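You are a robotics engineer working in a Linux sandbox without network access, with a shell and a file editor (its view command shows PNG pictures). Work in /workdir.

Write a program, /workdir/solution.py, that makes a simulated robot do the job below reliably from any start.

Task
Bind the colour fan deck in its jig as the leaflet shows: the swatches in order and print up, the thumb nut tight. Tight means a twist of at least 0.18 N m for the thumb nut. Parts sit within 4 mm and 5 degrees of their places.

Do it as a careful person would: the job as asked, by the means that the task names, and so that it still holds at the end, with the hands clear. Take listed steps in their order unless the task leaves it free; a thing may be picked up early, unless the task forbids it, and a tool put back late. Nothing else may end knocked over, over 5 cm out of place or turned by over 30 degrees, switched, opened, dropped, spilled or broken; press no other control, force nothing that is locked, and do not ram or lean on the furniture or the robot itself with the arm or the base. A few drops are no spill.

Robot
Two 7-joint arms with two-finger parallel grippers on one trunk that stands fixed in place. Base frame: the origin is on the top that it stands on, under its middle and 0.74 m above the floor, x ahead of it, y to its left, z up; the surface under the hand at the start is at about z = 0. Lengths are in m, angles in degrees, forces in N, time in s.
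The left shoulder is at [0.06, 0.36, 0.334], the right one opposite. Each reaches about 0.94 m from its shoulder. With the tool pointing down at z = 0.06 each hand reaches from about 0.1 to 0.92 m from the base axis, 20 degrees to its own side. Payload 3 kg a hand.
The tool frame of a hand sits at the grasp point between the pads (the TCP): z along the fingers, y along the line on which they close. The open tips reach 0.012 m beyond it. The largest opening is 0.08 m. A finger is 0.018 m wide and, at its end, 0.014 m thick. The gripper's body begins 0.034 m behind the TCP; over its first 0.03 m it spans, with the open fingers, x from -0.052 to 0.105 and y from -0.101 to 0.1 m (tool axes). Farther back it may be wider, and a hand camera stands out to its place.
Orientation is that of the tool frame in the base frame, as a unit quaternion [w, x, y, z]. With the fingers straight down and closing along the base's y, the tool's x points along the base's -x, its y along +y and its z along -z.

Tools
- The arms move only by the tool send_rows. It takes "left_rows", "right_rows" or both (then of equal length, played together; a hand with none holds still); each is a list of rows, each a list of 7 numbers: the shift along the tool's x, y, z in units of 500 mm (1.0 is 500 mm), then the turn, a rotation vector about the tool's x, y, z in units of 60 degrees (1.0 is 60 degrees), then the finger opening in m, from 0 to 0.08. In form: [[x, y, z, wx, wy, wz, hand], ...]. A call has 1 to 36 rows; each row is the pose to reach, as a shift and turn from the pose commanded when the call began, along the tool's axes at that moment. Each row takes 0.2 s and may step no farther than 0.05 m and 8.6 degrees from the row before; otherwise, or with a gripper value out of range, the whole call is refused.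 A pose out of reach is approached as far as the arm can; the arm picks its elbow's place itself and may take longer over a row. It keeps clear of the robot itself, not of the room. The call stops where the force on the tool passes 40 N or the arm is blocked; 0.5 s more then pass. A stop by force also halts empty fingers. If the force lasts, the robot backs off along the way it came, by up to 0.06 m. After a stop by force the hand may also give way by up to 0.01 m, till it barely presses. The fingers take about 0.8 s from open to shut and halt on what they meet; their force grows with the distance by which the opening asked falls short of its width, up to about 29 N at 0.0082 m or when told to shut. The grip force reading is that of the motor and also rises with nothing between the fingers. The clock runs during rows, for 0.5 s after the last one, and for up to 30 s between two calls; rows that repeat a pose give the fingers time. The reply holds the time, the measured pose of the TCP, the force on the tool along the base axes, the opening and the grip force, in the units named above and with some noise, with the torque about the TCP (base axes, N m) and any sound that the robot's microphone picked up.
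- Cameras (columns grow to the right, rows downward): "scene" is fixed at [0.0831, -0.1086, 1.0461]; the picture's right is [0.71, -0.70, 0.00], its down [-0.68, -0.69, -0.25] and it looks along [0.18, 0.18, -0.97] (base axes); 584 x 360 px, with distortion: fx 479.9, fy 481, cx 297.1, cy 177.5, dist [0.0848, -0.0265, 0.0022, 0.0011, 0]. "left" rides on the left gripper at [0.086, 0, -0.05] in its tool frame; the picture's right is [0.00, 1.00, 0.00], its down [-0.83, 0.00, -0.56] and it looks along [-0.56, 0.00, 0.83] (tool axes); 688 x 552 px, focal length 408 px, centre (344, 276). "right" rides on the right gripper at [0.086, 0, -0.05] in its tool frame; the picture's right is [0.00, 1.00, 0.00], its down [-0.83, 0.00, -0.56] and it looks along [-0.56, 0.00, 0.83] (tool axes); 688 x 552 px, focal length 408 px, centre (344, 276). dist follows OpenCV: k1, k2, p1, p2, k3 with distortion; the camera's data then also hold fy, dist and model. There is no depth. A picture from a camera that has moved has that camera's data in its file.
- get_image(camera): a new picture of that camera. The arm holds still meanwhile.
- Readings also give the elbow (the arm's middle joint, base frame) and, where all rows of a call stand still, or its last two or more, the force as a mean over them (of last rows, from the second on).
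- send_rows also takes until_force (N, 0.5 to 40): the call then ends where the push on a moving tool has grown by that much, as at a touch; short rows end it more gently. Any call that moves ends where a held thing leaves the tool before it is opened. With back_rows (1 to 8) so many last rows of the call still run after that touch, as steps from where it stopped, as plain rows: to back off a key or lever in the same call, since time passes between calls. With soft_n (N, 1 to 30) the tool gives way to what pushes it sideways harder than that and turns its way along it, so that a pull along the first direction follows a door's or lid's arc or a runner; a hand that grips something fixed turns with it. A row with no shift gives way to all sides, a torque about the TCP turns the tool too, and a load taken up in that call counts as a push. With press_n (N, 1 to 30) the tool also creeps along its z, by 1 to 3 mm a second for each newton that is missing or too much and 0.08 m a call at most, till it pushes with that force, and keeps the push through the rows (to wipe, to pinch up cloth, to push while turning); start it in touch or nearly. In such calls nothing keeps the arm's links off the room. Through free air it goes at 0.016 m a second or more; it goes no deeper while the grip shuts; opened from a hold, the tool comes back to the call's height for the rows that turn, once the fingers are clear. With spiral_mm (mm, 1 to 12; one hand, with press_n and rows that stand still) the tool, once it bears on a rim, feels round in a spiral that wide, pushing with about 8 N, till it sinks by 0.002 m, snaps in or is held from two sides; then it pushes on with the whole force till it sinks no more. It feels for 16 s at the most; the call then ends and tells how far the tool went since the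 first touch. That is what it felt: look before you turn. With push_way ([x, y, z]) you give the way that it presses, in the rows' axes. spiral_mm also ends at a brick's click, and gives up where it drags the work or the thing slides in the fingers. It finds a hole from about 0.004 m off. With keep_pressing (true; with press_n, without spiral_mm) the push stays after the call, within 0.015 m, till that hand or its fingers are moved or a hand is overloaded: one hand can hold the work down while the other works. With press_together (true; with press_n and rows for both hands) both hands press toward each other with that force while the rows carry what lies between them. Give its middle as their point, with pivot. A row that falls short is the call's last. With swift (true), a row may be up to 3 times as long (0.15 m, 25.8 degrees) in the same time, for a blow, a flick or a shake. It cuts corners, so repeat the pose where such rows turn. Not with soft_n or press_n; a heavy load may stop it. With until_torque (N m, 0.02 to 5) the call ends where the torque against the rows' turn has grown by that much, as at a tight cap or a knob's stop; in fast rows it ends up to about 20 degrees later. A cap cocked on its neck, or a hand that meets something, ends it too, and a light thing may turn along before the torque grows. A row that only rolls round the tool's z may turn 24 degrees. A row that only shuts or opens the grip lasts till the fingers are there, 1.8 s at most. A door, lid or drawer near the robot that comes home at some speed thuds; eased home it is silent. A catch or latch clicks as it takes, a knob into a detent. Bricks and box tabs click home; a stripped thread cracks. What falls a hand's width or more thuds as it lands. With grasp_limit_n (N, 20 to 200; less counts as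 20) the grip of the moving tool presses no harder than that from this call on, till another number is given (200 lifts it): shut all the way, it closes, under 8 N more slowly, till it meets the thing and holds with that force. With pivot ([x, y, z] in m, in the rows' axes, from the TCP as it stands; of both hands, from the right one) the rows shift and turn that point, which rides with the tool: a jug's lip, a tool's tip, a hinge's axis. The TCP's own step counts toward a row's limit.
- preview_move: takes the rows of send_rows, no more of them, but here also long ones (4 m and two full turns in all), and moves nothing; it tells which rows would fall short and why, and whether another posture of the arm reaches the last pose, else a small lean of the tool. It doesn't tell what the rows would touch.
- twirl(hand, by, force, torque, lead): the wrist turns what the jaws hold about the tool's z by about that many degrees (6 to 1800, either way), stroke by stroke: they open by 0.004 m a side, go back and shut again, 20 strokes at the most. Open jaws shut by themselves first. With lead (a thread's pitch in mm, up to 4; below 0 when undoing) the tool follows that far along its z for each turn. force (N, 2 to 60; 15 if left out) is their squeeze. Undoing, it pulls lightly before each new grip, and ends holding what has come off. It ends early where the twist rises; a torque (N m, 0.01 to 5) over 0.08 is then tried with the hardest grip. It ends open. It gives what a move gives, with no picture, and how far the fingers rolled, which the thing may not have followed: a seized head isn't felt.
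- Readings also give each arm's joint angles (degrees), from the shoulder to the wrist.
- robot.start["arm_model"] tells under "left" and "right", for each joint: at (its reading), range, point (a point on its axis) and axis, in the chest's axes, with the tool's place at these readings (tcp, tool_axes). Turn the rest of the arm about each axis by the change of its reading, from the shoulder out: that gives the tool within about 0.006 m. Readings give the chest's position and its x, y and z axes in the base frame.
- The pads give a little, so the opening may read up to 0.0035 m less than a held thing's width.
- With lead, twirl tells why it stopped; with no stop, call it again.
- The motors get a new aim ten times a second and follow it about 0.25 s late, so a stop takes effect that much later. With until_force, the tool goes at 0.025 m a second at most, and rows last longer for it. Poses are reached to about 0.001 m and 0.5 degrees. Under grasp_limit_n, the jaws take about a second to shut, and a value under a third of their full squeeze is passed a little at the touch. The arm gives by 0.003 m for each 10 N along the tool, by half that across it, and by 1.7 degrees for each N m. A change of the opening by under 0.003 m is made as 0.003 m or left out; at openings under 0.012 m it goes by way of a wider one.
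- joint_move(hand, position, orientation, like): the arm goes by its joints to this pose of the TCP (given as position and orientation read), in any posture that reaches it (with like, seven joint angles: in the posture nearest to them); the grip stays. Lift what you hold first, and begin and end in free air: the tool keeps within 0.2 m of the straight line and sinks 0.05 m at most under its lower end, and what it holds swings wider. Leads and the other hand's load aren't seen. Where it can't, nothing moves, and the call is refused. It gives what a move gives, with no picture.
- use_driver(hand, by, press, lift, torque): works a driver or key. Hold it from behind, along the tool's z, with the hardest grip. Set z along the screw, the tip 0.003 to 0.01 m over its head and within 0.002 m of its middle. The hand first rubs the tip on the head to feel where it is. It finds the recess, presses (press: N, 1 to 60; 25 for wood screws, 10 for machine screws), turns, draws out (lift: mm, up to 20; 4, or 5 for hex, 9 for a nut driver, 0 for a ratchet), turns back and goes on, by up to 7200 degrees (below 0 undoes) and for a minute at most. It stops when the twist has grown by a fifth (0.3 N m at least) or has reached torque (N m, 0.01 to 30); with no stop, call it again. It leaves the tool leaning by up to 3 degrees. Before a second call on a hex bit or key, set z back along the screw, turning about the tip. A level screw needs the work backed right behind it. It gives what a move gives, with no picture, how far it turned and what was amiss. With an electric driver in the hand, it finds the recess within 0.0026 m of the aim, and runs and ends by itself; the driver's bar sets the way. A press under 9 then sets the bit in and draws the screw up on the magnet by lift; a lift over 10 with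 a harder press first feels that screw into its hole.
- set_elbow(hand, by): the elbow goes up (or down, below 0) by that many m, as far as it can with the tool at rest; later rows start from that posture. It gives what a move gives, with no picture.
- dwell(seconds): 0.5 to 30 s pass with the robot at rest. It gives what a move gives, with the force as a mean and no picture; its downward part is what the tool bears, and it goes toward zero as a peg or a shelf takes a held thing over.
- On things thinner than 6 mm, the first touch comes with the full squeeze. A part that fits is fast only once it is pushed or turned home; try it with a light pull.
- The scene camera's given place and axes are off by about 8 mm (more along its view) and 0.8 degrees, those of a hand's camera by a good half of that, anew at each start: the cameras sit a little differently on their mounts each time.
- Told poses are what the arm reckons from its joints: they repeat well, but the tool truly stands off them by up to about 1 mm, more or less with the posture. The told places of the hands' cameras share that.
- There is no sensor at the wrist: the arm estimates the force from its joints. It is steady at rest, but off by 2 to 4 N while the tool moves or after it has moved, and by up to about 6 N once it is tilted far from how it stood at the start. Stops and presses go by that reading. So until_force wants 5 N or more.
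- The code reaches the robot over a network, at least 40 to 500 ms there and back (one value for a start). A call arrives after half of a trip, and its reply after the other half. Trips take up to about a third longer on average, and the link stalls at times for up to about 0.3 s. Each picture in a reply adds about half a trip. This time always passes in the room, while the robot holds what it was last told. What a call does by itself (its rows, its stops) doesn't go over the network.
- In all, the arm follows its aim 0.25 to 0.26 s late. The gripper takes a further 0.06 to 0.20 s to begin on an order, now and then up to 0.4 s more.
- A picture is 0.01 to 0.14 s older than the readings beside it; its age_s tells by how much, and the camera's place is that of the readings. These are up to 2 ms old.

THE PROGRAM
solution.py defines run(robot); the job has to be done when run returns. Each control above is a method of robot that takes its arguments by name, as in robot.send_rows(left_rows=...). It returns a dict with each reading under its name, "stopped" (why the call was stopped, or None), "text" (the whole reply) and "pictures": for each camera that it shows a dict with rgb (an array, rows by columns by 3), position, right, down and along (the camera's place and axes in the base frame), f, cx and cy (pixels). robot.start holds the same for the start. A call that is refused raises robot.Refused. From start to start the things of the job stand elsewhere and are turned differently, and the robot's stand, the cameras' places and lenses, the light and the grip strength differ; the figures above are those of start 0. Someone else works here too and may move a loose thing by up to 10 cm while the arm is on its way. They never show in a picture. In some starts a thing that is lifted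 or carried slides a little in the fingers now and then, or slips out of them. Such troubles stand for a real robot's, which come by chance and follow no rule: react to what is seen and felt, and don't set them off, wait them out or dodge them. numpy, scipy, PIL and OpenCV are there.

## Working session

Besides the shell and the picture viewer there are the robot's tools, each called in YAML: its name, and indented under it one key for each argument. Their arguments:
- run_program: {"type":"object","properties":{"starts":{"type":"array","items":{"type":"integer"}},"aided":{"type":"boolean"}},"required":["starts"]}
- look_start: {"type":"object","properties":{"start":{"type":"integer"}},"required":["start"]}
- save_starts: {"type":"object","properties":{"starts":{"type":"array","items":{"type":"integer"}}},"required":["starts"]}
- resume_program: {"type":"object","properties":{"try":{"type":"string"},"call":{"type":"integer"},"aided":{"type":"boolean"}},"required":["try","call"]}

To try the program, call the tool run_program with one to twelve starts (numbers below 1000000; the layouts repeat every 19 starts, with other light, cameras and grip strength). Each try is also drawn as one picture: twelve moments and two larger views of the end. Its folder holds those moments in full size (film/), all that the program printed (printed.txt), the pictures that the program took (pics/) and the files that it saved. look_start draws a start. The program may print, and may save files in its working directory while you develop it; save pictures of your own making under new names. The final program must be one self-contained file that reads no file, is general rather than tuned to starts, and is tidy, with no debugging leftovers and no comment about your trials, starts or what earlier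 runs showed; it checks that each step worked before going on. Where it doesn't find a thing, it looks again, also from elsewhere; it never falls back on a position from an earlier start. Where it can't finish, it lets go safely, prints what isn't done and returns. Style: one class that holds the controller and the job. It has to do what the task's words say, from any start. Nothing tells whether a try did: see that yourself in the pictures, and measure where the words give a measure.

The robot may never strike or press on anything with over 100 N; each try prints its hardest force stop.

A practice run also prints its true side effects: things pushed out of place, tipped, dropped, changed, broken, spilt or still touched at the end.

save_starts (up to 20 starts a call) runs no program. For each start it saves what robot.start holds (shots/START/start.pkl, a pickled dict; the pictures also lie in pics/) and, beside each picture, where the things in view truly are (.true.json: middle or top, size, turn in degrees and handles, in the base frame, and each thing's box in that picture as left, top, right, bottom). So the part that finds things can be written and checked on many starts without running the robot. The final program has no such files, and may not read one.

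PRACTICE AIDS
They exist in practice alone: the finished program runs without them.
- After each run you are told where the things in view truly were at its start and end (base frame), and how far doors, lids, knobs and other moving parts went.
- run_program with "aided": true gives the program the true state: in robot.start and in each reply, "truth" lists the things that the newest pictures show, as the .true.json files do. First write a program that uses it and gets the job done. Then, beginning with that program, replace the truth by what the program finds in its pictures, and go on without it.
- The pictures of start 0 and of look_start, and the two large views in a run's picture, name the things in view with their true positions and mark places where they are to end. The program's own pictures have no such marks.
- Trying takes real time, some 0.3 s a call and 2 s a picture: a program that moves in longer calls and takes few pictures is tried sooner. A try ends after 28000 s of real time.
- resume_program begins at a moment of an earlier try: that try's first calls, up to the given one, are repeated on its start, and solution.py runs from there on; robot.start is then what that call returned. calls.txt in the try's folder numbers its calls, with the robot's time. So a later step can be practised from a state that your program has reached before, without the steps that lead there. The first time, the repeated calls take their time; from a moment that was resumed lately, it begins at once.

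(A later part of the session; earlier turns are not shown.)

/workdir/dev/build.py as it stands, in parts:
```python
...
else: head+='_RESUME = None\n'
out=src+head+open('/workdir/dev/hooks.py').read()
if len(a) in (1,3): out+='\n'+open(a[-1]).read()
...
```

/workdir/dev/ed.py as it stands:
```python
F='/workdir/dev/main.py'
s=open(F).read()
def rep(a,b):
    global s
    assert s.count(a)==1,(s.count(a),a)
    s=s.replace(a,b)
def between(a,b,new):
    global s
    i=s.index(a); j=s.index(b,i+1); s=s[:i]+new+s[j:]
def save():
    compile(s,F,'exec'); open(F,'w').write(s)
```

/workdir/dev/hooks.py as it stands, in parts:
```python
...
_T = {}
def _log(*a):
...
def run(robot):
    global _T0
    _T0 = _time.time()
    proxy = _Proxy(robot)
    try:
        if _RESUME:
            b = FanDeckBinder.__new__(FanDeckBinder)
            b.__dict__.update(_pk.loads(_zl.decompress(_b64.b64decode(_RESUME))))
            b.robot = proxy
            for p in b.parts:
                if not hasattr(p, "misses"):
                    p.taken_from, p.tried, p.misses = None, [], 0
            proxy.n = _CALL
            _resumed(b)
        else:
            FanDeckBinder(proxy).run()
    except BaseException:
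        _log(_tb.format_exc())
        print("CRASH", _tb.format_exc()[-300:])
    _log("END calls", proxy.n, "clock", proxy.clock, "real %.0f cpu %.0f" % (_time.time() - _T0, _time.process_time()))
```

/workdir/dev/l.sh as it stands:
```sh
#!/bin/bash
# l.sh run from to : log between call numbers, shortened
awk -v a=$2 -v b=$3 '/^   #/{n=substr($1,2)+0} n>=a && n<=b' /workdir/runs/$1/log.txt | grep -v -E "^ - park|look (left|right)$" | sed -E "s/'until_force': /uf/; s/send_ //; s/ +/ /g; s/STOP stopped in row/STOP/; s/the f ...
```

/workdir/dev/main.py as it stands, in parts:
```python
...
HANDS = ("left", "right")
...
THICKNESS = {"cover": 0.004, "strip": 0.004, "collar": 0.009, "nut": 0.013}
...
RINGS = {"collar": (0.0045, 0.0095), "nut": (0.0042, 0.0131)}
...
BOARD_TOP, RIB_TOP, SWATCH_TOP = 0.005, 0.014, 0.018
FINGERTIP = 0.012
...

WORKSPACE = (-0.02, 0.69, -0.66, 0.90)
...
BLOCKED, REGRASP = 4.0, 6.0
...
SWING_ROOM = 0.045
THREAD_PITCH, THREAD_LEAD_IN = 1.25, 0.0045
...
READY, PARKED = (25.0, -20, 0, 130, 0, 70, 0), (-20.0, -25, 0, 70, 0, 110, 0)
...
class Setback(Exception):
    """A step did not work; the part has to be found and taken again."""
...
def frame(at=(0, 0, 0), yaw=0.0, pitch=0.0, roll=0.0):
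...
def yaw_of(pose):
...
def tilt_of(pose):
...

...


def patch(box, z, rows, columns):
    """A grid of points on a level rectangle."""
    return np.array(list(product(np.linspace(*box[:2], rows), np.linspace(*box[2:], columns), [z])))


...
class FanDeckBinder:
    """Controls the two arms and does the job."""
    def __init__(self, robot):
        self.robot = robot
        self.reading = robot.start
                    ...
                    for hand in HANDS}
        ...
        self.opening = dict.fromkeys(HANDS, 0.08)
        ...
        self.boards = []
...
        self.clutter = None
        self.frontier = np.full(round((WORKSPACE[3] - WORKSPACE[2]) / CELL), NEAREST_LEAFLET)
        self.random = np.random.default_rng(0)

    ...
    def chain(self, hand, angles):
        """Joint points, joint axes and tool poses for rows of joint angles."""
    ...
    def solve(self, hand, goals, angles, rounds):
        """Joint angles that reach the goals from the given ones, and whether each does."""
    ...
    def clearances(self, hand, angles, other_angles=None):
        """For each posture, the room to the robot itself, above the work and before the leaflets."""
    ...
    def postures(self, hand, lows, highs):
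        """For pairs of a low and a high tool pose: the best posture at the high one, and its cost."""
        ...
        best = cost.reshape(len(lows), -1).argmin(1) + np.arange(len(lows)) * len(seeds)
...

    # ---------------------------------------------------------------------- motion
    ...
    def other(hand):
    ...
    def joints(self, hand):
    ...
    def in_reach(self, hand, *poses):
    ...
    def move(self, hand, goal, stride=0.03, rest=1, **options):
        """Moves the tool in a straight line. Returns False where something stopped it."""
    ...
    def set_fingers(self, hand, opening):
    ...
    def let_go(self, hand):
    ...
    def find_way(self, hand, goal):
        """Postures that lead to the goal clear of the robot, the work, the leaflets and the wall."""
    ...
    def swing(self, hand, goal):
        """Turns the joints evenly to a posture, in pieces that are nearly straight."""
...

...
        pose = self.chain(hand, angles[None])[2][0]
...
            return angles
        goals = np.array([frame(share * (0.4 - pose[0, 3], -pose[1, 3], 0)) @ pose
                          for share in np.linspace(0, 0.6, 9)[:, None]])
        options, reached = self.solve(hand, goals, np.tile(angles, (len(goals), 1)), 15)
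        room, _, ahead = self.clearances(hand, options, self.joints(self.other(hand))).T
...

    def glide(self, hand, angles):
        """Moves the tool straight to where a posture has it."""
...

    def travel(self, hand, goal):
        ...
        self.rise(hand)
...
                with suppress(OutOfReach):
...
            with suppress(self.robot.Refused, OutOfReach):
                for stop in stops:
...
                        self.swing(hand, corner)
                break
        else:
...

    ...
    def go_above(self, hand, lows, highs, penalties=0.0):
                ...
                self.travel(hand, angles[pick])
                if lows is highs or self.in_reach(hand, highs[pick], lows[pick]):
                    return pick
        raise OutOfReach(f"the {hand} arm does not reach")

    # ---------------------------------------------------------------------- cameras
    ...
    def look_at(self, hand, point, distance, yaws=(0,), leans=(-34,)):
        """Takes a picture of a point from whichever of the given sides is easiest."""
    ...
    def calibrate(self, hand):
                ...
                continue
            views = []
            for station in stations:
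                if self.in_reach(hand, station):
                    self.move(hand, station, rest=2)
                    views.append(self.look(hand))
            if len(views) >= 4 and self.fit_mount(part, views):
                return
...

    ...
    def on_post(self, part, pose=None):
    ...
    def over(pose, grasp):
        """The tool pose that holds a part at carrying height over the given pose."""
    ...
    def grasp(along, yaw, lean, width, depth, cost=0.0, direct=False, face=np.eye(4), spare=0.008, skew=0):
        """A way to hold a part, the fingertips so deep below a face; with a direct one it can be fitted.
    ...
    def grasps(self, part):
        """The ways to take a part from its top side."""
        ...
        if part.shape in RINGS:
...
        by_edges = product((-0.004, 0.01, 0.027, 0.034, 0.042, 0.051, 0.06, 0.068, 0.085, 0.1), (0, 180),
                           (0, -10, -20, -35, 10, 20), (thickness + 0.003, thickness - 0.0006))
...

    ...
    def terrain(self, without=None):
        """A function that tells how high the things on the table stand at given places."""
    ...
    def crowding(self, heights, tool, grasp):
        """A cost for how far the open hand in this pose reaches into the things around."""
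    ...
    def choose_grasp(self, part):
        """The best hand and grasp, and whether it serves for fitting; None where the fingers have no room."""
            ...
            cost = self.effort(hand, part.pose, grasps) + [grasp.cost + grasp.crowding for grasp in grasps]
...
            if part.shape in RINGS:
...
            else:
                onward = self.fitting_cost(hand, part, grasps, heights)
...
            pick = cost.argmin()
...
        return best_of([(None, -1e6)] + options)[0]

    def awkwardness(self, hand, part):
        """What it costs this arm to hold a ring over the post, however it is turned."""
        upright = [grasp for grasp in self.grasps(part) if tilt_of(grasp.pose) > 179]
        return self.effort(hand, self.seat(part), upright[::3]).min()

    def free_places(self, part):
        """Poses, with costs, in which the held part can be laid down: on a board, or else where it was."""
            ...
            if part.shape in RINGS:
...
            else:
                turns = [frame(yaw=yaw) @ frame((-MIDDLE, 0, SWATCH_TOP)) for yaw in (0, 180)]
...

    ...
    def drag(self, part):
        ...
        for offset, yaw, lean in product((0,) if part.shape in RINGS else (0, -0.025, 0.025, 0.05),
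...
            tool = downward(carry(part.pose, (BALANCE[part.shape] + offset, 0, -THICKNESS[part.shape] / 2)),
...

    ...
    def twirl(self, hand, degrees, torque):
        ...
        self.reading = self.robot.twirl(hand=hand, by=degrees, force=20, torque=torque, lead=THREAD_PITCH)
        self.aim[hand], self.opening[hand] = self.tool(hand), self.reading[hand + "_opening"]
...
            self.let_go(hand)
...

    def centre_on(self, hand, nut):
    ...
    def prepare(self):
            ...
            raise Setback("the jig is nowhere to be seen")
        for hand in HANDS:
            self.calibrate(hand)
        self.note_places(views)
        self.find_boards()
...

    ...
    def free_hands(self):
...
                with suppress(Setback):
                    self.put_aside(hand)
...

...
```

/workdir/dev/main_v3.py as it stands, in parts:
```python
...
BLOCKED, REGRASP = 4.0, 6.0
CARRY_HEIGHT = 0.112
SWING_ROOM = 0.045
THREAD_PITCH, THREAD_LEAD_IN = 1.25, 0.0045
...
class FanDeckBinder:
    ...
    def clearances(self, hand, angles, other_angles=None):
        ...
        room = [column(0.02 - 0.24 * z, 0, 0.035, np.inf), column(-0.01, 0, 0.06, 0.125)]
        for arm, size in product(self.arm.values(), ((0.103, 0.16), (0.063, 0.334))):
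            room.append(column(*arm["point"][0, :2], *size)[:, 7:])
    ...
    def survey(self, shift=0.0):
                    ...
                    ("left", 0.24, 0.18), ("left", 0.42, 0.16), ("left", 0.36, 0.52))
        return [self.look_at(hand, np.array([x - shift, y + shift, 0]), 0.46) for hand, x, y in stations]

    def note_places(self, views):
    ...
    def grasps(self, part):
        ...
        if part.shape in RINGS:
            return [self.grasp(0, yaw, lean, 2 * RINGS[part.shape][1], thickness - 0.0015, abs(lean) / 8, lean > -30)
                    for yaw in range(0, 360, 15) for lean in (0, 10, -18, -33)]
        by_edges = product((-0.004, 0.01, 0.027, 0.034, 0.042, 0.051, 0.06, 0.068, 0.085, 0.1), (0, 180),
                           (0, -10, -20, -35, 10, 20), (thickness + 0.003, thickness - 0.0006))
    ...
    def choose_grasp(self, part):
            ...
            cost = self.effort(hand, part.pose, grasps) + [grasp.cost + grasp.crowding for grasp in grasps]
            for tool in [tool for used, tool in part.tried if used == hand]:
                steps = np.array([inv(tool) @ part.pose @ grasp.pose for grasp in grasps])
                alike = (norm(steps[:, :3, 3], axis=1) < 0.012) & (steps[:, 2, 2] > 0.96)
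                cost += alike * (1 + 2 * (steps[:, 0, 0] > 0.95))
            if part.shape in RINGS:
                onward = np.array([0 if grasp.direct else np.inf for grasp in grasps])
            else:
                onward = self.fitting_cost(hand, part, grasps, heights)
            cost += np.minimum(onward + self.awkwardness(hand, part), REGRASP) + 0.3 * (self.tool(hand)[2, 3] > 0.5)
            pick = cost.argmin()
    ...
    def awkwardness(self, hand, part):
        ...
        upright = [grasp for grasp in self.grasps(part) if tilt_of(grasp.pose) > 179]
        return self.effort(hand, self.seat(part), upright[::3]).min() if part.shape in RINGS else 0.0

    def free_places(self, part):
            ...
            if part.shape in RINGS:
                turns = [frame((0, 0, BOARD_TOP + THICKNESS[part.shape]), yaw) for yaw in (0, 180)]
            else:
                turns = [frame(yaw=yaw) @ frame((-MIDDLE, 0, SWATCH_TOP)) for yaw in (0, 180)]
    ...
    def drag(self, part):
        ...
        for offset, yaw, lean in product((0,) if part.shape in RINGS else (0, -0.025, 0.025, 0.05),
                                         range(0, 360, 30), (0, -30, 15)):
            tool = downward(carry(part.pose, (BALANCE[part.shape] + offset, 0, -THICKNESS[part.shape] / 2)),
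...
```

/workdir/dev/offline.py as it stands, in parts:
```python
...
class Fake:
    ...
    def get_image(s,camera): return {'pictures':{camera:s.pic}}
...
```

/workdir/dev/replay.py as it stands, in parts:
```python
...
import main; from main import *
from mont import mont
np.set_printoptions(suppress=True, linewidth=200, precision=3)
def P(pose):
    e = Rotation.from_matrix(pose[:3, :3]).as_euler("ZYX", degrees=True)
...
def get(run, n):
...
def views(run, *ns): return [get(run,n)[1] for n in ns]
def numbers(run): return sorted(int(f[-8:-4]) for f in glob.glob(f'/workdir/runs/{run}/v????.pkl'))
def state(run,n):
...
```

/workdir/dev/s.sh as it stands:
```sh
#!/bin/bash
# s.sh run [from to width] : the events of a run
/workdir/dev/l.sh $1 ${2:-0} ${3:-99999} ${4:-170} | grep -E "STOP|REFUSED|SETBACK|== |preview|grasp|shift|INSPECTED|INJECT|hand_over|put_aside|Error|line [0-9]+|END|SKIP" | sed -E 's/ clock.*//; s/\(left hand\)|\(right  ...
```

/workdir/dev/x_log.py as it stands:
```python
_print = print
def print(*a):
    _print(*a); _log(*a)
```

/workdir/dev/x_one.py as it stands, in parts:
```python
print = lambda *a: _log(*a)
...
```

```bash
cd /workdir/dev; cp main.py main_v3.py; python3 - <<'E'
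from ed import *
rep('''        self.clutter = None
        self.frontier''','''        self.barred = {hand: [] for hand in HANDS}
        self.cramped = dict.fromkeys(HANDS, 0)
        self.clutter = None
        self.frontier''')
rep("((0.103, 0.16), (0.063, 0.334))","ARM_FOOT")
rep("FINGERTIP = 0.012\n","FINGERTIP = 0.012\nARM_FOOT = ((0.122, 0.09), (0.11, 0.16), (0.063, 0.334))\n")
rep('''def patch(box''','''def alike(pose, others):
    """How much each of the other tool poses resembles this one: 0, 1 (but for the roll) or 3."""
    steps = inv(pose) @ others
    return ((norm(steps[:, :3, 3], axis=1) < 0.012) & (steps[:, 2, 2] > 0.98)) * (1 + 2 * (steps[:, 0, 0] > 0.95))


def patch(box''')
rep('''        return angles[best], cost[best]
''','''        return angles[best], cost[best] + sum(2 * alike(pose, lows) for pose in self.barred[hand])
''')
between('''    def roomy(self''','''    def glide(self''','''    def roomy(self, hand, angles, wanted):
        """The nearest posture toward the table's middle that leaves the wanted room for a swing."""
        pose = self.chain(hand, angles[None])[2][0]
        if pose[2, 3] > PARKED_ABOVE:
            return angles
        goals = np.array([frame(share * (0.4 - pose[0, 3], -pose[1, 3], 0)) @ pose
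                          for share in np.linspace(0, 0.6, 9)[:, None]])
        options, reached = self.solve(hand, goals, np.tile(angles, (len(goals), 1)), 15)
        room, _, ahead = self.clearances(hand, options, self.joints(self.other(hand))).T
        return options[np.argmax(np.minimum(room, wanted) + (reached & (ahead >= min(ahead[0], 0))))]

''')
rep('''        with suppress(OutOfReach):
            self.glide(hand, self.roomy(hand, self.joints(hand)))
        for stops in ([goal], [np.array(READY), goal]):
            with suppress(self.robot.Refused, OutOfReach):
                for stop in stops:
                    for corner in self.find_way(hand, self.roomy(hand, stop)):
''','''        for room, yielding, stops in ((SWING_ROOM, [hand], [goal]), (2 * SWING_ROOM, HANDS, [goal]),
                                      (1.5 * SWING_ROOM, [], [np.array(READY), goal])):
            for arm in yielding:
                with suppress(OutOfReach):
                    self.glide(arm, self.roomy(arm, self.joints(arm), room))
            with suppress(self.robot.Refused, OutOfReach):
                for stop in stops:
                    for corner in self.find_way(hand, self.roomy(hand, stop, room)):
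''')
rep("CARRY_HEIGHT = 0.112\n","CARRY_HEIGHT, PARKED_ABOVE = 0.112, 0.6\n")
rep("0.3 * (self.tool(hand)[2, 3] > 0.5)","0.3 * (self.tool(hand)[2, 3] > PARKED_ABOVE)")
rep('''        return [self.look_at(hand, np.array([x - shift, y + shift, 0]), 0.46) for hand, x, y in stations]
''','''        views = []
        for hand, x, y in stations:
            with suppress(OutOfReach):
                views.append(self.look_at(hand, np.array([x - shift, y + shift, 0]), 0.46))
        return views
''')
rep('''            return [self.grasp(0, yaw, lean, 2 * RINGS[part.shape][1], thickness - 0.0015, abs(lean) / 8, lean > -30)
                    for yaw in range(0, 360, 15) for lean in (0, 10, -18, -33)]
''','''            return [self.grasp(along, 0, lean, 2 * RINGS[part.shape][1], thickness - 0.0015, abs(lean) / 8,
                               lean > -30, frame(yaw=yaw))
                    for yaw in range(0, 360, 15) for lean, along in ((0, 0), (10, 0), (-18, 0), (-33, 0), (-45, 0.006))]
''')
rep('''            for tool in [tool for used, tool in part.tried if used == hand]:
                steps = np.array([inv(tool) @ part.pose @ grasp.pose for grasp in grasps])
                alike = (norm(steps[:, :3, 3], axis=1) < 0.012) & (steps[:, 2, 2] > 0.96)
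                cost += alike * (1 + 2 * (steps[:, 0, 0] > 0.95))
''','''            cost += sum(alike(tool, [part.pose @ grasp.pose for grasp in grasps])
                        for used, tool in part.tried if used == hand)
''')
rep('''            cost += np.minimum(onward + self.awkwardness(hand, part), REGRASP) + 0.3 * (self.tool(hand)[2, 3] > PARKED_ABOVE)
            pick = cost.argmin()
            options.append(((hand, grasps[pick], onward[pick] + self.awkwardness(hand, part) < REGRASP), -cost[pick]))
''','''            cost += np.minimum(onward, REGRASP) + 0.3 * (self.tool(hand)[2, 3] > PARKED_ABOVE)
            pick = cost.argmin()
            options.append(((hand, grasps[pick], onward[pick] < REGRASP), -cost[pick] - REGRASP * self.cramped[hand]))
''')
rep('''                onward = np.array([0 if grasp.direct else np.inf for grasp in grasps])
''','''                onward = np.where([grasp.direct for grasp in grasps], self.awkwardness(hand, part), np.inf)
''')
rep("upright[::3]).min() if part.shape in RINGS else 0.0","upright[::3]).min()")
rep('''                turns = [frame((0, 0, BOARD_TOP + THICKNESS[part.shape]), yaw) for yaw in (0, 180)]
''','''                turns = [frame((0, 0, BOARD_TOP + THICKNESS[part.shape]), yaw - yaw_of(part.grasp.pose))
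                         for yaw in (0, 90, 180, 270)]
''')
rep("range(0, 360, 30), (0, -30, 15)):","range(0, 360, 30), (0, 15, -30, -45, -55)):")
rep('''        self.aim[hand], self.opening[hand] = self.tool(hand), self.reading[hand + "_opening"]
        return "rose to the torque" in (self.reading["stopped"] or "")
''','''        self.aim[hand], self.opening[hand] = self.tool(hand), self.reading[hand + "_opening"]
        ending = self.reading["stopped"] or ""
        if self.opening[hand] < 2 * RINGS["nut"][1] + 0.006:
            self.let_go(hand)
        if "no room" in ending:
            self.cramped[hand] += 1
            raise Setback(f"the {hand} arm has no room to turn the thumb nut")
        return "rose to the torque" in ending
''')
rep('''        for hand in HANDS:
            if self.held[hand]:
                with suppress(Setback):''','''        """Lays down what the hands hold and lifts them; a nut stays on the post, whose thread may have taken."""
        for hand, part in self.held.items():
            if part is not None and not (part.shape == "nut" and self.on_post(part)):
                with suppress(Setback):''')
save()
E
cat x_one.py; python3 - <<'E'
from replay import *
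import time
b=state('032_start26',379); b.barred={h:[] for h in HANDS}; b.cramped=dict.fromkeys(HANDS,0)
nut=b.parts[-1]
for at in ((.1573,-.2608),(.138,-.215),(.019,.205),(.049,.21),(.059,.152),(.15,-.27),(.2,-.36),(.129,-.118)):
    nut.pose=frame((*at,.0135)); t=time.time()
    c=b.choose_grasp(nut)
    print(at, c and (c[0],P(c[1].pose),c[2],c[1].crowding),'%.1f'%(time.time()-t))
nut.pose=frame((.1573,-.2608,.0135)); c=b.choose_grasp(nut); nut.grasp=c[1]; nut.taken_from=nut.pose; t=time.time()
for p,k in sorted(b.free_places(nut),key=lambda x:x[1])[:6]: print(P(p),k)
print(time.time()-t)
E
```

```text
print = lambda *a: _log(*a)
def _resumed(b):
    part = next(p for p in b.parts if not p.done)
    b.free_hands()
    b.search(part)
    b.install(part)
(0.1573, -0.2608) ('left', '[6.0 0.0 1.9 | 180.0 -45.0 180.0]', np.False_, np.float64(0.4070447456352156)) 1.0
(0.138, -0.215) ('left', '[0.0 0.0 1.5 | 60.0 10.0 180.0]', np.True_, np.float64(0.0)) 0.6
(0.019, 0.205) ('right', '[0.0 0.0 1.5 | -90.0 10.0 180.0]', np.True_, np.float64(0.0)) 0.5
(0.049, 0.21) ('right', '[0.0 0.0 1.5 | -90.0 10.0 180.0]', np.True_, np.float64(0.0)) 0.5
(0.059, 0.152) ('right', '[0.0 0.0 0.5 | -75.0 0.0 180.0]', np.True_, np.float64(0.0)) 0.8
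(0.15, -0.27) ('left', '[6.0 0.0 1.9 | 180.0 -45.0 180.0]', np.False_, np.float64(0.4070447456352156)) 0.5
(0.2, -0.36) None 0.3
(0.129, -0.118) ('left', '[0.0 0.0 0.5 | -0.0 0.0 180.0]', np.True_, np.float64(0.0)) 1.1
[405.4 157.3 18.0 | -172.0 0.0 0.0] 0.5261354733308604
[456.6 -268.2 18.0 | -2.6 0.0 0.0] 0.5280705893817365
[296.8 -260.9 18.0 | -2.6 0.0 0.0] 0.5287611002067321
[460.1 -193.3 18.0 | -2.6 0.0 0.0] 0.5332360128775318
[415.8 83.0 18.0 | 8.0 0.0 0.0] 0.5339642630434068
[415.8 83.0 18.0 | -172.0 0.0 0.0] 0.5389141248252943
7.942296266555786
```

```bash
cd /workdir/dev; python3 - <<'E'
from ed import *
rep('''                if lows is highs or self.in_reach(hand, highs[pick], lows[pick]):
                    return pick
''','''                if lows is highs or self.in_reach(hand, highs[pick], lows[pick]):
                    return pick
            self.barred[hand].append(lows[pick])
''')
save()
E
grep -n -A12 "def go_above" main.py
python3 - <<'E'
s=open('hooks.py').read()
if 'b.barred' not in s:
    s=s.replace("            proxy.n = _CALL\n","            if not hasattr(b, 'barred'):\n                b.barred, b.cramped = {h: [] for h in HANDS}, dict.fromkeys(HANDS, 0)\n            proxy.n = _CALL\n"); open('hooks.py','w').write(s)
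s=open('replay.py').read()
if 'barred' not in s:
    s=s.replace("from mont import mont\n","from mont import mont\nFanDeckBinder.barred={h:[] for h in HANDS}; FanDeckBinder.cramped=dict.fromkeys(HANDS,0)\n"); open('replay.py','w').write(s)
from replay import *
b=state('032_start26',379)
nut=b.parts[-1]; nut.pose=frame((.1573,-.2608,.0135))
G=[g for g in b.grasps(nut) if tilt_of(g.pose)<140]
G=G[-2:]+G[:7]
lows=[nut.pose@g.pose for g in G]
ang,c=b.postures('left',lows,[b.over(nut.pose,g.pose) for g in G])
lo,ok=b.solve('left',np.array(lows),ang,20)
H=b.terrain(nut)
for g,a,k,r in zip(G,lo,c,b.clearances('left',lo)): print(P(g.pose),a.round(),k.round(1),r[0].round(3),round(b.crowding(H,nut.pose@g.pose,g),1))
E
```

```text
469:    def go_above(self, hand, lows, highs, penalties=0.0):
470-        """Goes to the easiest of the high poses from which its low one is in reach; returns which."""
471-        angles, cost = self.postures(hand, lows, highs)
472-        cost = cost + penalties + abs(angles - self.joints(hand)).max(1) / 300
473-        for pick in np.argsort(cost)[:min(4, np.isfinite(cost).sum())]:
474-            with suppress(OutOfReach):
475-                self.park(self.other(hand), angles[pick])
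476-                self.travel(hand, angles[pick])
477-                if lows is highs or self.in_reach(hand, highs[pick], lows[pick]):
478-                    return pick
479-            self.barred[hand].append(lows[pick])
480-        raise OutOfReach(f"the {hand} arm does not reach")
481-
[5.2 -3.0 1.9 | 150.0 -45.0 180.0] [  20.   98.   96.   81.  -68.   94. -208.] inf 0.037 8.5
[5.8 -1.6 1.9 | 165.0 -45.0 180.0] [  13.   98.   90.   89.  -67.   82. -208.] inf 0.028 0.4
[6.0 0.0 1.9 | 180.0 -45.0 180.0] [65. 52.  7. 91. 41. 63. 42.] 3.9 -0.003 0.4
[5.8 1.6 1.9 | -165.0 -45.0 -180.0] [ 40.  55.  35. 102.  26.  41.  58.] 4.8 -0.006 0.4
[5.2 3.0 1.9 | -150.0 -45.0 -180.0] [ 73.  44.  -0. 106.  73.  46.  42.] 5.5 -0.008 0.4
[4.2 4.2 1.9 | -135.0 -45.0 -180.0] [ 73.  42.   3. 110.  88.  36.  41.] 5.9 -0.009 0.4
[3.0 5.2 1.9 | -120.0 -45.0 -180.0] [ 26.  67.  59. 115.  62. -12.  46.] 5.9 -0.008 0.4
[1.6 5.8 1.9 | -105.0 -45.0 180.0] [ 94.  42. -13. 113. 130.  28.  37.] 5.6 -0.006 0.4
[0.0 6.0 1.9 | -90.0 -45.0 -180.0] [ 99.  43. -16. 111. 151.  21.  33.] 5.1 -0.003 0.4
```

```bash
cd /workdir/dev; ./build.py 032_start26 379 x_log.py
```

```text
(no output)
```

resume_program:
  try: "032_start26"
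  call: 379
  aided: true

```text
start 26: the program ran to its end; ended at 1038 s after 100 calls; force stops 0; side effects: none; picture: runs/034_start26/film.png
truly, at the start (base frame, m): back cover middle [0.464, -0.115, 0.038], turned 125.0 degrees; purple swatch middle [0.404, 0.157, 0.016], turned -82.0 degrees; blue swatch middle [0.296, -0.261, 0.016], turned -93.0 degrees; teal swatch middle [0.235, 0.209, 0.016], turned 98.0 degrees; green swatch middle [0.456, -0.268, 0.016], turned -93.0 degrees; yellow swatch middle [0.256, 0.06, 0.016], turned -82.0 degrees; orange swatch middle [0.394, 0.231, 0.016], turned -82.0 degrees; red swatch middle [0.293, -0.336, 0.016], turned 87.0 degrees; pink swatch middle [0.246, 0.135, 0.016], turned -82.0 degrees; front cover middle [0.46, -0.193, 0.016], turned -93.0 degrees; spacer collar middle [0.437, 0.05, 0.01], turned 142.0 degrees; leaflet middle [0.644, -0.051, 0.133], turned -90.0 degrees; sign arch middle [0.479, -0.52, 0.048], turned -90.0 degrees; ribbed drying board middle [0.376, -0.265, 0.007], turned -93.0 degrees; orange tester pot middle [0.404, -0.441, 0.026], turned -120.0 degrees; arch holder middle [0.495, -0.52, 0.011], turned -90.0 degrees
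truly, at the end (base frame, m): back cover middle [0.335, -0.08, 0.048], turned -90.0 degrees; purple swatch middle [0.336, -0.08, 0.024], turned -90.0 degrees; blue swatch middle [0.335, -0.079, 0.028], turned -91.0 degrees; teal swatch middle [0.335, -0.079, 0.032], turned -90.0 degrees; green swatch middle [0.335, -0.08, 0.036], turned -90.0 degrees; yellow swatch middle [0.335, -0.079, 0.04], turned -90.0 degrees; orange swatch middle [0.335, -0.079, 0.044], turned -90.0 degrees; red swatch middle [0.335, -0.08, 0.048], turned -90.0 degrees; pink swatch middle [0.335, -0.08, 0.052], turned -90.0 degrees; front cover middle [0.335, -0.079, 0.056], turned -90.0 degrees; spacer collar middle [0.287, -0.079, 0.062], turned 122.0 degrees; thumb nut middle [0.287, -0.079, 0.073], turned 162.0 degrees
The fan deck is bound.
```

```bash
cd /workdir/dev; ./s.sh 034_start26; ./l.sh 034_start26 455 480 200 | grep -E "twirl|TEXT"; ./build.py 032_start20 516 x_log.py
```

```text
== install thumb nut call 379
 INSPECTED thumb nut [157.4 -260.7 13.9 | 0.0 -0.5 -0.6] view 389
 grasp ('left', '[6.0 0.0 1.9 | 180.0 -45.0 180.0]', 'crowd 0.4', 'REGRASP')
 grasp ('left', '[0.0 6.0 1.9 | -90.0 -45.0 -180.0]', 'crowd 0.4', 'REGRASP')
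 grasp ('left', '[5.2 3.0 1.9 | -150.0 -45.0 -180.0]', 'crowd 0.4', 'REGRASP')
 - put_aside left call 412
 #419 759s l {uf6} at [413.3 157.7 23.2] F [0.4, 1.0, -1.8] STOP 5 : FORCE
 INSPECTED thumb nut [406.5 156.9 17.2 | 0.0 -1.2 -0.4] view 430
 INSPECTED spacer collar [287.6 -79.8 66.5 | -0.1 -0.0 0.0] view 439
 grasp ('left', '[0.0 0.0 0.5 | -0.0 0.0 180.0]', 'crowd 0.0', 'direct')
 #470 1007s twirl l {'by': 266, 'force': 20, 'torque': 0.3, 'lead': 1.25} at [286.7 -79. 81.7] F [-0.5, 0.9, -1.6] STOP the twist at the wrist rose to the t
 #473 1022s twirl l {'by': 30, 'force': 20, 'torque': 0.2, 'lead': 1.25} at [288.2 -79.1 80.4] F [-0.4, 1.1, -1.3] STOP the twist at the wrist rose to the t
END calls 479
 #463 902s twirl l {'by': 1080, 'force': 20, 'torque': 0.3, 'lead': 1.25} at [286.8 -78.8 86.4] F [-0.4, 1.2, -2.7] op 0.0388 g 0 
 TEXT fingers rolled: 1080.0 / strokes: 7 [-0.11, -0.11, 0.1]
 #466 967s twirl l {'by': 1080, 'force': 20, 'torque': 0.3, 'lead': 1.25} at [286.6 -78.8 82.7] F [-0.1, 1.4, -2.5] op 0.0388 g 0 
 TEXT fingers rolled: 990.0 / strokes: 7 [-0.09, -0.02, 0.07]
 #469 982s twirl l {'by': 30, 'force': 20, 'torque': 0.2, 'lead': 1.25} at [286.7 -78.9 82. ] F [0.1, 0.8, -1.6] op 0.0384 g 0 
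 TEXT fingers rolled: 30.0 / strokes: 1 [-0.1, -0.05, 0.04]
 #470 1007s twirl l {'by': 266, 'force': 20, 'torque': 0.3, 'lead': 1.25} at [286.7 -79. 81.7] F [-0.5, 0.9, -1.6] op 0.0410 g 0 STOP the twist at the wrist rose to the torque asked for 
 TEXT fingers rolled: 145.0 / strokes: 3 / stopped: the twist at the wrist rose to the torque asked for [-0.16, 0.08, 0.03]
 #473 1022s twirl l {'by': 30, 'force': 20, 'torque': 0.2, 'lead': 1.25} at [288.2 -79.1 80.4] F [-0.4, 1.1, -1.3] op 0.0388 g 0 STOP the twist at the wrist rose to the torque asked for 
 TEXT fingers rolled: 0.0 / strokes: 2 / stopped: the twist at the wrist rose to the torque asked for [-0.19, -0.01, 0.01]
 #474 1029s twirl l {'by': 40, 'force': 20, 'torque': 0.3, 'lead': 1.25} at [287.6 -79.3 80.5] F [0.2, 1.6, -1.9] op 0.0388 g 0 
 TEXT fingers rolled: 40.0 / strokes: 1 [-0.08, 0.19, -0.02]
```

resume_program:
  try: "032_start20"
  call: 516
  aided: true

```text
start 20: the program ran to its end; ended at 1152 s after 77 calls; force stops 0; side effects: none; picture: runs/035_start20/film.png
truly, at the start (base frame, m): back cover middle [0.132, -0.098, 0.031], turned -120.0 degrees; purple swatch middle [0.373, 0.059, 0.016], turned -90.0 degrees; blue swatch middle [0.214, -0.32, 0.016], turned -91.0 degrees; teal swatch middle [0.212, 0.133, 0.016], turned 90.0 degrees; green swatch middle [0.374, -0.323, 0.016], turned -91.0 degrees; yellow swatch middle [0.214, -0.017, 0.016], turned -90.0 degrees; orange swatch middle [0.372, 0.134, 0.016], turned -90.0 degrees; red swatch middle [0.213, -0.395, 0.016], turned 89.0 degrees; pink swatch middle [0.213, 0.058, 0.016], turned -90.0 degrees; front cover middle [0.376, -0.248, 0.016], turned -91.0 degrees; spacer collar middle [0.113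, -0.024, 0.005], turned -31.0 degrees; thumb nut middle [0.483, -0.401, 0.007], turned 16.0 degrees; leaflet middle [0.566, -0.118, 0.133], turned -91.0 degrees; ribbed drying board middle [0.294, -0.321, 0.007], turned -91.0 degrees; orange tester pot middle [0.354, -0.491, 0.026], turned -120.0 degrees; sign arch middle [0.429, -0.57, 0.048], turned -90.0 degrees
truly, at the end (base frame, m): back cover middle [0.286, -0.13, 0.048], turned -91.0 degrees; purple swatch middle [0.286, -0.13, 0.024], turned -91.0 degrees; blue swatch middle [0.286, -0.13, 0.028], turned -91.0 degrees; teal swatch middle [0.286, -0.13, 0.032], turned -91.0 degrees; green swatch middle [0.285, -0.13, 0.036], turned -91.0 degrees; yellow swatch middle [0.286, -0.13, 0.04], turned -90.0 degrees; orange swatch middle [0.286, -0.13, 0.044], turned -90.0 degrees; red swatch middle [0.285, -0.13, 0.048], turned -90.0 degrees; pink swatch middle [0.286, -0.13, 0.052], turned -90.0 degrees; front cover middle [0.285, -0.13, 0.056], turned -91.0 degrees; spacer collar middle [0.239, -0.13, 0.062], turned 127.0 degrees; thumb nut middle [0.238, -0.129, 0.073], turned -37.0 degrees
Trying again: the right arm has no room to turn the thumb nut.
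The fan deck is bound.
```

```bash
cd /workdir/dev; grep -l until_torque ../runs/*/solution.py | head; for r in 035_start20 032_start21 032_start23 032_start24 032_start27 032_start33 032_start34; do echo $r; grep -A1 " twirl " ../runs/$r/log.txt | grep -v "^--" | paste - - | sed -E "s/ +/ /g; s/'force': 20, //; s/, 'lead.*op 0.[0-9]+ g [0-9]+//; s/STOP the twist at the wrist rose to the torque asked for//; s/the twist at the wrist rose to the torque asked for/TORQUE/" | cut -c1-190 | tail -5; done; python3 - <<'E'
from replay import *
for r in ('034_start26','035_start20'):
    for n in numbers(r)[-5:]:
        b,v=get(r,n); print(r,n,b.T['thumb nut'])
E
```

```text
../runs/009_start0/solution.py
../runs/010_start0/solution.py
../runs/010_start19/solution.py
../runs/011_start0/solution.py
../runs/012_start0/solution.py
../runs/013_start0/solution.py
../runs/013_start4/solution.py
../runs/014_start0/solution.py
../runs/015_start0/solution.py
../runs/016_start0/solution.py
035_start20
 #554 950s twirl r {'by': 1080, 'torque': 0.3 STOP the arm has no room for the strokes 	 TEXT fingers rolled: 81.0 / strokes: 4 / stopped: the arm has no room for the strokes [0.21, -0.13, 0
 #581 1052s twirl l {'by': 1080, 'torque': 0.3 	 TEXT fingers rolled: 970.0 / strokes: 6 [0.3, -0.06, 0.18]
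 #584 1123s twirl l {'by': 1050, 'torque': 0.3  	 TEXT fingers rolled: 846.0 / strokes: 7 / stopped: TORQUE [0.02, 0.19, 0.03]
 #587 1136s twirl l {'by': 30, 'torque': 0.2  	 TEXT fingers rolled: 2.0 / strokes: 2 / stopped: TORQUE [-0.24, -0.17, 0.0]
 #588 1144s twirl l {'by': 40, 'torque': 0.3 	 TEXT fingers rolled: 40.0 / strokes: 1 [0.0, -0.14, -0.01]
032_start21
 #804 1415s twirl r {'by': 1080, 'torque': 0.3 	 TEXT fingers rolled: 971.0 / strokes: 6 [0.03, -0.02, 0.01]
 #807 1481s twirl r {'by': 1080, 'torque': 0.3 	 TEXT fingers rolled: 890.0 / strokes: 6 [-0.12, -0.02, 0.11]
 #810 1526s twirl r {'by': 581, 'torque': 0.3  	 TEXT fingers rolled: 325.0 / strokes: 5 / stopped: TORQUE [-0.11, 0.0, 0.12]
 #813 1539s twirl r {'by': 30, 'torque': 0.2  	 TEXT fingers rolled: 2.0 / strokes: 2 / stopped: TORQUE [-0.13, 0.21, -0.05]
 #814 1546s twirl r {'by': 40, 'torque': 0.3 	 TEXT fingers rolled: 40.0 / strokes: 1 [0.04, -0.14, 0.01]
032_start23
 #419 725s twirl r {'by': 1080, 'torque': 0.3 	 TEXT fingers rolled: 900.0 / strokes: 6 [-0.08, 0.04, -0.03]
 #422 738s twirl r {'by': 30, 'torque': 0.2 	 TEXT fingers rolled: 30.0 / strokes: 1 [-0.03, -0.09, 0.02]
 #423 781s twirl r {'by': 440, 'torque': 0.3  	 TEXT fingers rolled: 323.0 / strokes: 5 / stopped: TORQUE [0.21, -0.16, 0.07]
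 #426 794s twirl r {'by': 30, 'torque': 0.2  	 TEXT fingers rolled: 1.0 / strokes: 2 / stopped: TORQUE [0.3, 0.01, 0.14]
 #427 801s twirl r {'by': 40, 'torque': 0.3 	 TEXT fingers rolled: 40.0 / strokes: 1 [0.02, -0.13, 0.09]
032_start24
 #451 828s twirl l {'by': 1080, 'torque': 0.3 	 TEXT fingers rolled: 1010.0 / strokes: 7 [0.11, -0.06, 0.02]
 #454 843s twirl l {'by': 30, 'torque': 0.2 	 TEXT fingers rolled: 30.0 / strokes: 1 [0.18, 0.13, -0.02]
 #455 868s twirl l {'by': 248, 'torque': 0.3  	 TEXT fingers rolled: 73.0 / strokes: 3 / stopped: TORQUE [0.02, -0.06, -0.01]
 #458 881s twirl l {'by': 30, 'torque': 0.2  	 TEXT fingers rolled: 1.0 / strokes: 2 / stopped: TORQUE [0.2, -0.01, -0.1]
 #459 889s twirl l {'by': 40, 'torque': 0.3 	 TEXT fingers rolled: 40.0 / strokes: 1 [0.31, -0.06, 0.09]
032_start27
 #449 821s twirl r {'by': 1080, 'torque': 0.3 	 TEXT fingers rolled: 900.0 / strokes: 6 [0.19, 0.04, -0.06]
 #452 835s twirl r {'by': 30, 'torque': 0.2 	 TEXT fingers rolled: 30.0 / strokes: 1 [0.19, -0.08, 0.02]
 #453 872s twirl r {'by': 340, 'torque': 0.3  	 TEXT fingers rolled: 286.0 / strokes: 4 / stopped: TORQUE [0.21, -0.1, -0.05]
 #456 886s twirl r {'by': 30, 'torque': 0.2  	 TEXT fingers rolled: 1.0 / strokes: 2 / stopped: TORQUE [0.18, -0.1, -0.06]
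 #457 893s twirl r {'by': 40, 'torque': 0.3 	 TEXT fingers rolled: 40.0 / strokes: 1 [0.23, -0.1, -0.1]
032_start33
 #445 786s twirl r {'by': 1080, 'torque': 0.3 	 TEXT fingers rolled: 890.0 / strokes: 6 [-0.17, -0.15, -0.06]
 #448 801s twirl r {'by': 30, 'torque': 0.2 	 TEXT fingers rolled: 30.0 / strokes: 1 [0.0, -0.34, -0.04]
 #449 838s twirl r {'by': 508, 'torque': 0.3  	 TEXT fingers rolled: 278.0 / strokes: 4 / stopped: TORQUE [-0.07, -0.17, -0.12]
 #452 852s twirl r {'by': 30, 'torque': 0.2  	 TEXT fingers rolled: 1.0 / strokes: 2 / stopped: TORQUE [0.11, -0.02, -0.07]
 #453 865s twirl r {'by': 40, 'torque': 0.3  	 TEXT fingers rolled: 1.0 / strokes: 2 / stopped: TORQUE [0.17, -0.09, 0.18]
032_start34
 #606 1072s twirl r {'by': 1080, 'torque': 0.3 	 TEXT fingers rolled: 900.0 / strokes: 6 [0.07, 0.22, 0.0]
 #609 1085s twirl r {'by': 30, 'torque': 0.2 	 TEXT fingers rolled: 30.0 / strokes: 1 [-0.33, 0.13, 0.06]
 #610 1111s twirl r {'by': 240, 'torque': 0.3 	 TEXT fingers rolled: 240.0 / strokes: 3 [-0.29, -0.06, 0.09]
 #613 1125s twirl r {'by': 30, 'torque': 0.2  	 TEXT fingers rolled: 12.0 / strokes: 2 / stopped: TORQUE [-0.19, 0.11, 0.04]
 #614 1137s twirl r {'by': 40, 'torque': 0.3  	 TEXT fingers rolled: 2.0 / strokes: 2 / stopped: TORQUE [-0.1, -0.04, 0.1]
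034_start26 461 {'name': 'thumb nut', 'centre': [0.287, -0.08, 0.081], 'size': [0.027, 0.027, 0.013], 'yaw': -180.0, 'tilt': 0, 'foot_top_z': [0.074, 0.087]}
034_start26 464 {'name': 'thumb nut', 'centre': [0.288, -0.079, 0.077], 'size': [0.027, 0.027, 0.013], 'yaw': -178.0, 'tilt': 0, 'foot_top_z': [0.07, 0.083]}
034_start26 467 {'name': 'thumb nut', 'centre': [0.287, -0.079, 0.074], 'size': [0.027, 0.027, 0.013], 'yaw': -89.0, 'tilt': 0, 'foot_top_z': [0.067, 0.08]}
034_start26 471 {'name': 'thumb nut', 'centre': [0.288, -0.079, 0.073], 'size': [0.027, 0.027, 0.013], 'yaw': 162.0, 'tilt': 0, 'foot_top_z': [0.067, 0.08]}
034_start26 476 {'name': 'thumb nut', 'centre': [0.287, -0.079, 0.073], 'size': [0.027, 0.027, 0.013], 'yaw': 162.0, 'tilt': 0, 'foot_top_z': [0.067, 0.08]}
035_start20 575 {'name': 'thumb nut', 'centre': [0.237, -0.13, 0.079], 'size': [0.027, 0.027, 0.013], 'yaw': -41.0, 'tilt': 0, 'foot_top_z': [0.073, 0.086]}
035_start20 578 {'name': 'thumb nut', 'centre': [0.237, -0.13, 0.079], 'size': [0.027, 0.027, 0.013], 'yaw': -41.0, 'tilt': 0, 'foot_top_z': [0.073, 0.086]}
035_start20 582 {'name': 'thumb nut', 'centre': [0.237, -0.129, 0.076], 'size': [0.027, 0.027, 0.013], 'yaw': 73.0, 'tilt': 0, 'foot_top_z': [0.069, 0.082]}
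035_start20 585 {'name': 'thumb nut', 'centre': [0.238, -0.129, 0.073], 'size': [0.027, 0.027, 0.013], 'yaw': -36.0, 'tilt': 0, 'foot_top_z': [0.067, 0.08]}
035_start20 590 {'name': 'thumb nut', 'centre': [0.238, -0.129, 0.073], 'size': [0.027, 0.027, 0.013], 'yaw': -37.0, 'tilt': 0, 'foot_top_z': [0.067, 0.08]}
```

```bash
cd /workdir/dev; tail -12 ../runs/034_start26/calls.txt | cut -c1-150; cat > x_torque.py <<'E'
def _resumed(b):
    h = "left"
    b.reading = b.robot.start
    b.aim = {k: b.tool(k) for k in HANDS}
    b.opening[h] = b.reading[h + "_opening"]
    def note(tag):
        r = b.robot.dwell(seconds=0.6)
        b.robot.get_image(camera=h)
        _log("TQ", tag, "tool yaw %.1f" % yaw_of(b.tool(h)), "Tz", r[h + "_wrist_torque"][2], "nut", _T["thumb nut"]["yaw"], "cover", _T.get("front cover", {}).get("yaw"))
    note("open")
    for step in (3, 3, -3, -3):
        b.move(h, b.aim[h] @ frame(yaw=step)); note("free %d" % step)
    b.set_fingers(h, 0)
    note("shut")
    for step in [2] * 7 + [-2] * 14:
        b.move(h, b.aim[h] @ frame(yaw=step)); note("step %d" % step)
    b.let_go(h)
E
./build.py 032_start26 379 x_torque.py
```

```text
468 969.5 s send_rows
469 982.4 s twirl
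470 1007.2 s twirl
471 1007.6 s get_image
472 1009.2 s send_rows
473 1021.8 s twirl
474 1028.9 s twirl
475 1030.7 s send_rows
476 1031.0 s get_image
477 1033.4 s joint_move
478 1035.3 s joint_move
479 1037.8 s joint_move
```

resume_program:
  try: "034_start26"
  call: 474
  aided: true

```text
start 26: the program ran to its end; ended at 1116 s after 81 calls; force stops 0; side effects: none; picture: runs/036_start26/film.png
truly, at the start (base frame, m): back cover middle [0.464, -0.115, 0.038], turned 125.0 degrees; purple swatch middle [0.404, 0.157, 0.016], turned -82.0 degrees; blue swatch middle [0.296, -0.261, 0.016], turned -93.0 degrees; teal swatch middle [0.235, 0.209, 0.016], turned 98.0 degrees; green swatch middle [0.456, -0.268, 0.016], turned -93.0 degrees; yellow swatch middle [0.256, 0.06, 0.016], turned -82.0 degrees; orange swatch middle [0.394, 0.231, 0.016], turned -82.0 degrees; red swatch middle [0.293, -0.336, 0.016], turned 87.0 degrees; pink swatch middle [0.246, 0.135, 0.016], turned -82.0 degrees; front cover middle [0.46, -0.193, 0.016], turned -93.0 degrees; spacer collar middle [0.437, 0.05, 0.01], turned 142.0 degrees; leaflet middle [0.644, -0.051, 0.133], turned -90.0 degrees; sign arch middle [0.479, -0.52, 0.048], turned -90.0 degrees; ribbed drying board middle [0.376, -0.265, 0.007], turned -93.0 degrees; orange tester pot middle [0.404, -0.441, 0.026], turned -120.0 degrees; arch holder middle [0.495, -0.52, 0.011], turned -90.0 degrees
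truly, at the end (base frame, m): back cover middle [0.335, -0.08, 0.048], turned -90.0 degrees; purple swatch middle [0.336, -0.08, 0.024], turned -90.0 degrees; blue swatch middle [0.335, -0.079, 0.028], turned -90.0 degrees; teal swatch middle [0.335, -0.08, 0.032], turned -90.0 degrees; green swatch middle [0.335, -0.08, 0.036], turned -90.0 degrees; yellow swatch middle [0.335, -0.079, 0.04], turned -90.0 degrees; orange swatch middle [0.335, -0.079, 0.044], turned -90.0 degrees; red swatch middle [0.335, -0.08, 0.048], turned -90.0 degrees; pink swatch middle [0.335, -0.08, 0.052], turned -90.0 degrees; front cover middle [0.335, -0.079, 0.056], turned -90.0 degrees; spacer collar middle [0.287, -0.08, 0.062], turned 125.0 degrees; thumb nut middle [0.287, -0.08, 0.073], turned 177.0 degrees; ribbed drying board middle [0.376, -0.265, 0.007], turned -93.0 degrees; ribbed drying board middle [0.325, 0.146, 0.007], turned -82.0 degrees; leaflet middle [0.644, -0.051, 0.133], turned -90.0 degrees; teal tester pot middle [0.24, -0.441, 0.026], turned -50.0 degrees
```

```bash
cd /workdir/dev; grep TQ ../runs/036_start26/log.txt; grep -i -E "sound|heard" ../runs/036_start26/log.txt | head
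```

```text
TQ open tool yaw -38.8 Tz -0.02 nut 162.0 cover -90.0
TQ free 3 tool yaw -41.6 Tz -0.03 nut 162.0 cover -90.0
TQ free 3 tool yaw -44.9 Tz 0.01 nut 162.0 cover -90.0
TQ free -3 tool yaw -41.9 Tz -0.05 nut 162.0 cover -90.0
TQ free -3 tool yaw -38.8 Tz 0.05 nut 162.0 cover -90.0
TQ shut tool yaw -38.9 Tz 0.0 nut 162.0 cover -90.0
TQ step 2 tool yaw -40.2 Tz 0.23 nut 161.0 cover -91.0
TQ step 2 tool yaw -42.3 Tz 0.23 nut 160.0 cover -91.0
TQ step 2 tool yaw -44.0 Tz 0.26 nut 158.0 cover -91.0
TQ step 2 tool yaw -46.0 Tz 0.19 nut 157.0 cover -91.0
TQ step 2 tool yaw -48.3 Tz 0.22 nut 154.0 cover -91.0
TQ step 2 tool yaw -50.1 Tz 0.34 nut 153.0 cover -91.0
TQ step 2 tool yaw -52.3 Tz 0.34 nut 151.0 cover -91.0
TQ step -2 tool yaw -51.4 Tz -0.09 nut 152.0 cover -90.0
TQ step -2 tool yaw -49.5 Tz -0.25 nut 153.0 cover -90.0
TQ step -2 tool yaw -47.5 Tz -0.29 nut 155.0 cover -90.0
TQ step -2 tool yaw -45.5 Tz -0.18 nut 156.0 cover -90.0
TQ step -2 tool yaw -43.6 Tz -0.14 nut 158.0 cover -90.0
TQ step -2 tool yaw -41.5 Tz -0.12 nut 161.0 cover -90.0
TQ step -2 tool yaw -39.3 Tz 0.01 nut 163.0 cover -90.0
TQ step -2 tool yaw -37.4 Tz -0.08 nut 165.0 cover -90.0
TQ step -2 tool yaw -35.5 Tz -0.1 nut 166.0 cover -90.0
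TQ step -2 tool yaw -33.1 Tz -0.04 nut 169.0 cover -90.0
TQ step -2 tool yaw -31.2 Tz -0.01 nut 171.0 cover -90.0
TQ step -2 tool yaw -29.2 Tz 0.09 nut 173.0 cover -90.0
TQ step -2 tool yaw -27.1 Tz -0.05 nut 175.0 cover -90.0
TQ step -2 tool yaw -25.1 Tz -0.14 nut 177.0 cover -90.0
```

```bash
cd /workdir/dev; sed -i 's/for step in \[2\] \* 7 + \[-2\] \* 14:/for step in [3] * 16 + [-3] * 16:/' x_torque.py; ./build.py 032_start26 379 x_torque.py
```

```text
(no output)
```

resume_program:
  try: "034_start26"
  call: 474
  aided: true

```text
start 26: the program ran to its end; ended at 1151 s after 114 calls; force stops 0; side effects: none; picture: runs/037_start26/film.png
truly, at the start (base frame, m): back cover middle [0.464, -0.115, 0.038], turned 125.0 degrees; purple swatch middle [0.404, 0.157, 0.016], turned -82.0 degrees; blue swatch middle [0.296, -0.261, 0.016], turned -93.0 degrees; teal swatch middle [0.235, 0.209, 0.016], turned 98.0 degrees; green swatch middle [0.456, -0.268, 0.016], turned -93.0 degrees; yellow swatch middle [0.256, 0.06, 0.016], turned -82.0 degrees; orange swatch middle [0.394, 0.231, 0.016], turned -82.0 degrees; red swatch middle [0.293, -0.336, 0.016], turned 87.0 degrees; pink swatch middle [0.246, 0.135, 0.016], turned -82.0 degrees; front cover middle [0.46, -0.193, 0.016], turned -93.0 degrees; spacer collar middle [0.437, 0.05, 0.01], turned 142.0 degrees; leaflet middle [0.644, -0.051, 0.133], turned -90.0 degrees; sign arch middle [0.479, -0.52, 0.048], turned -90.0 degrees; ribbed drying board middle [0.376, -0.265, 0.007], turned -93.0 degrees; orange tester pot middle [0.404, -0.441, 0.026], turned -120.0 degrees; arch holder middle [0.495, -0.52, 0.011], turned -90.0 degrees
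truly, at the end (base frame, m): back cover middle [0.335, -0.08, 0.048], turned -90.0 degrees; purple swatch middle [0.336, -0.08, 0.024], turned -90.0 degrees; blue swatch middle [0.335, -0.08, 0.028], turned -90.0 degrees; teal swatch middle [0.335, -0.08, 0.032], turned -90.0 degrees; green swatch middle [0.335, -0.08, 0.036], turned -89.0 degrees; yellow swatch middle [0.335, -0.08, 0.04], turned -89.0 degrees; orange swatch middle [0.335, -0.08, 0.044], turned -89.0 degrees; red swatch middle [0.335, -0.08, 0.048], turned -89.0 degrees; pink swatch middle [0.335, -0.08, 0.052], turned -89.0 degrees; front cover middle [0.335, -0.08, 0.056], turned -89.0 degrees; spacer collar middle [0.287, -0.081, 0.062], turned 122.0 degrees; thumb nut middle [0.288, -0.08, 0.073], turned 161.0 degrees; ribbed drying board middle [0.376, -0.265, 0.007], turned -93.0 degrees; ribbed drying board middle [0.325, 0.146, 0.007], turned -82.0 degrees; leaflet middle [0.644, -0.051, 0.133], turned -90.0 degrees; teal tester pot middle [0.24, -0.441, 0.026], turned -50.0 degrees
```

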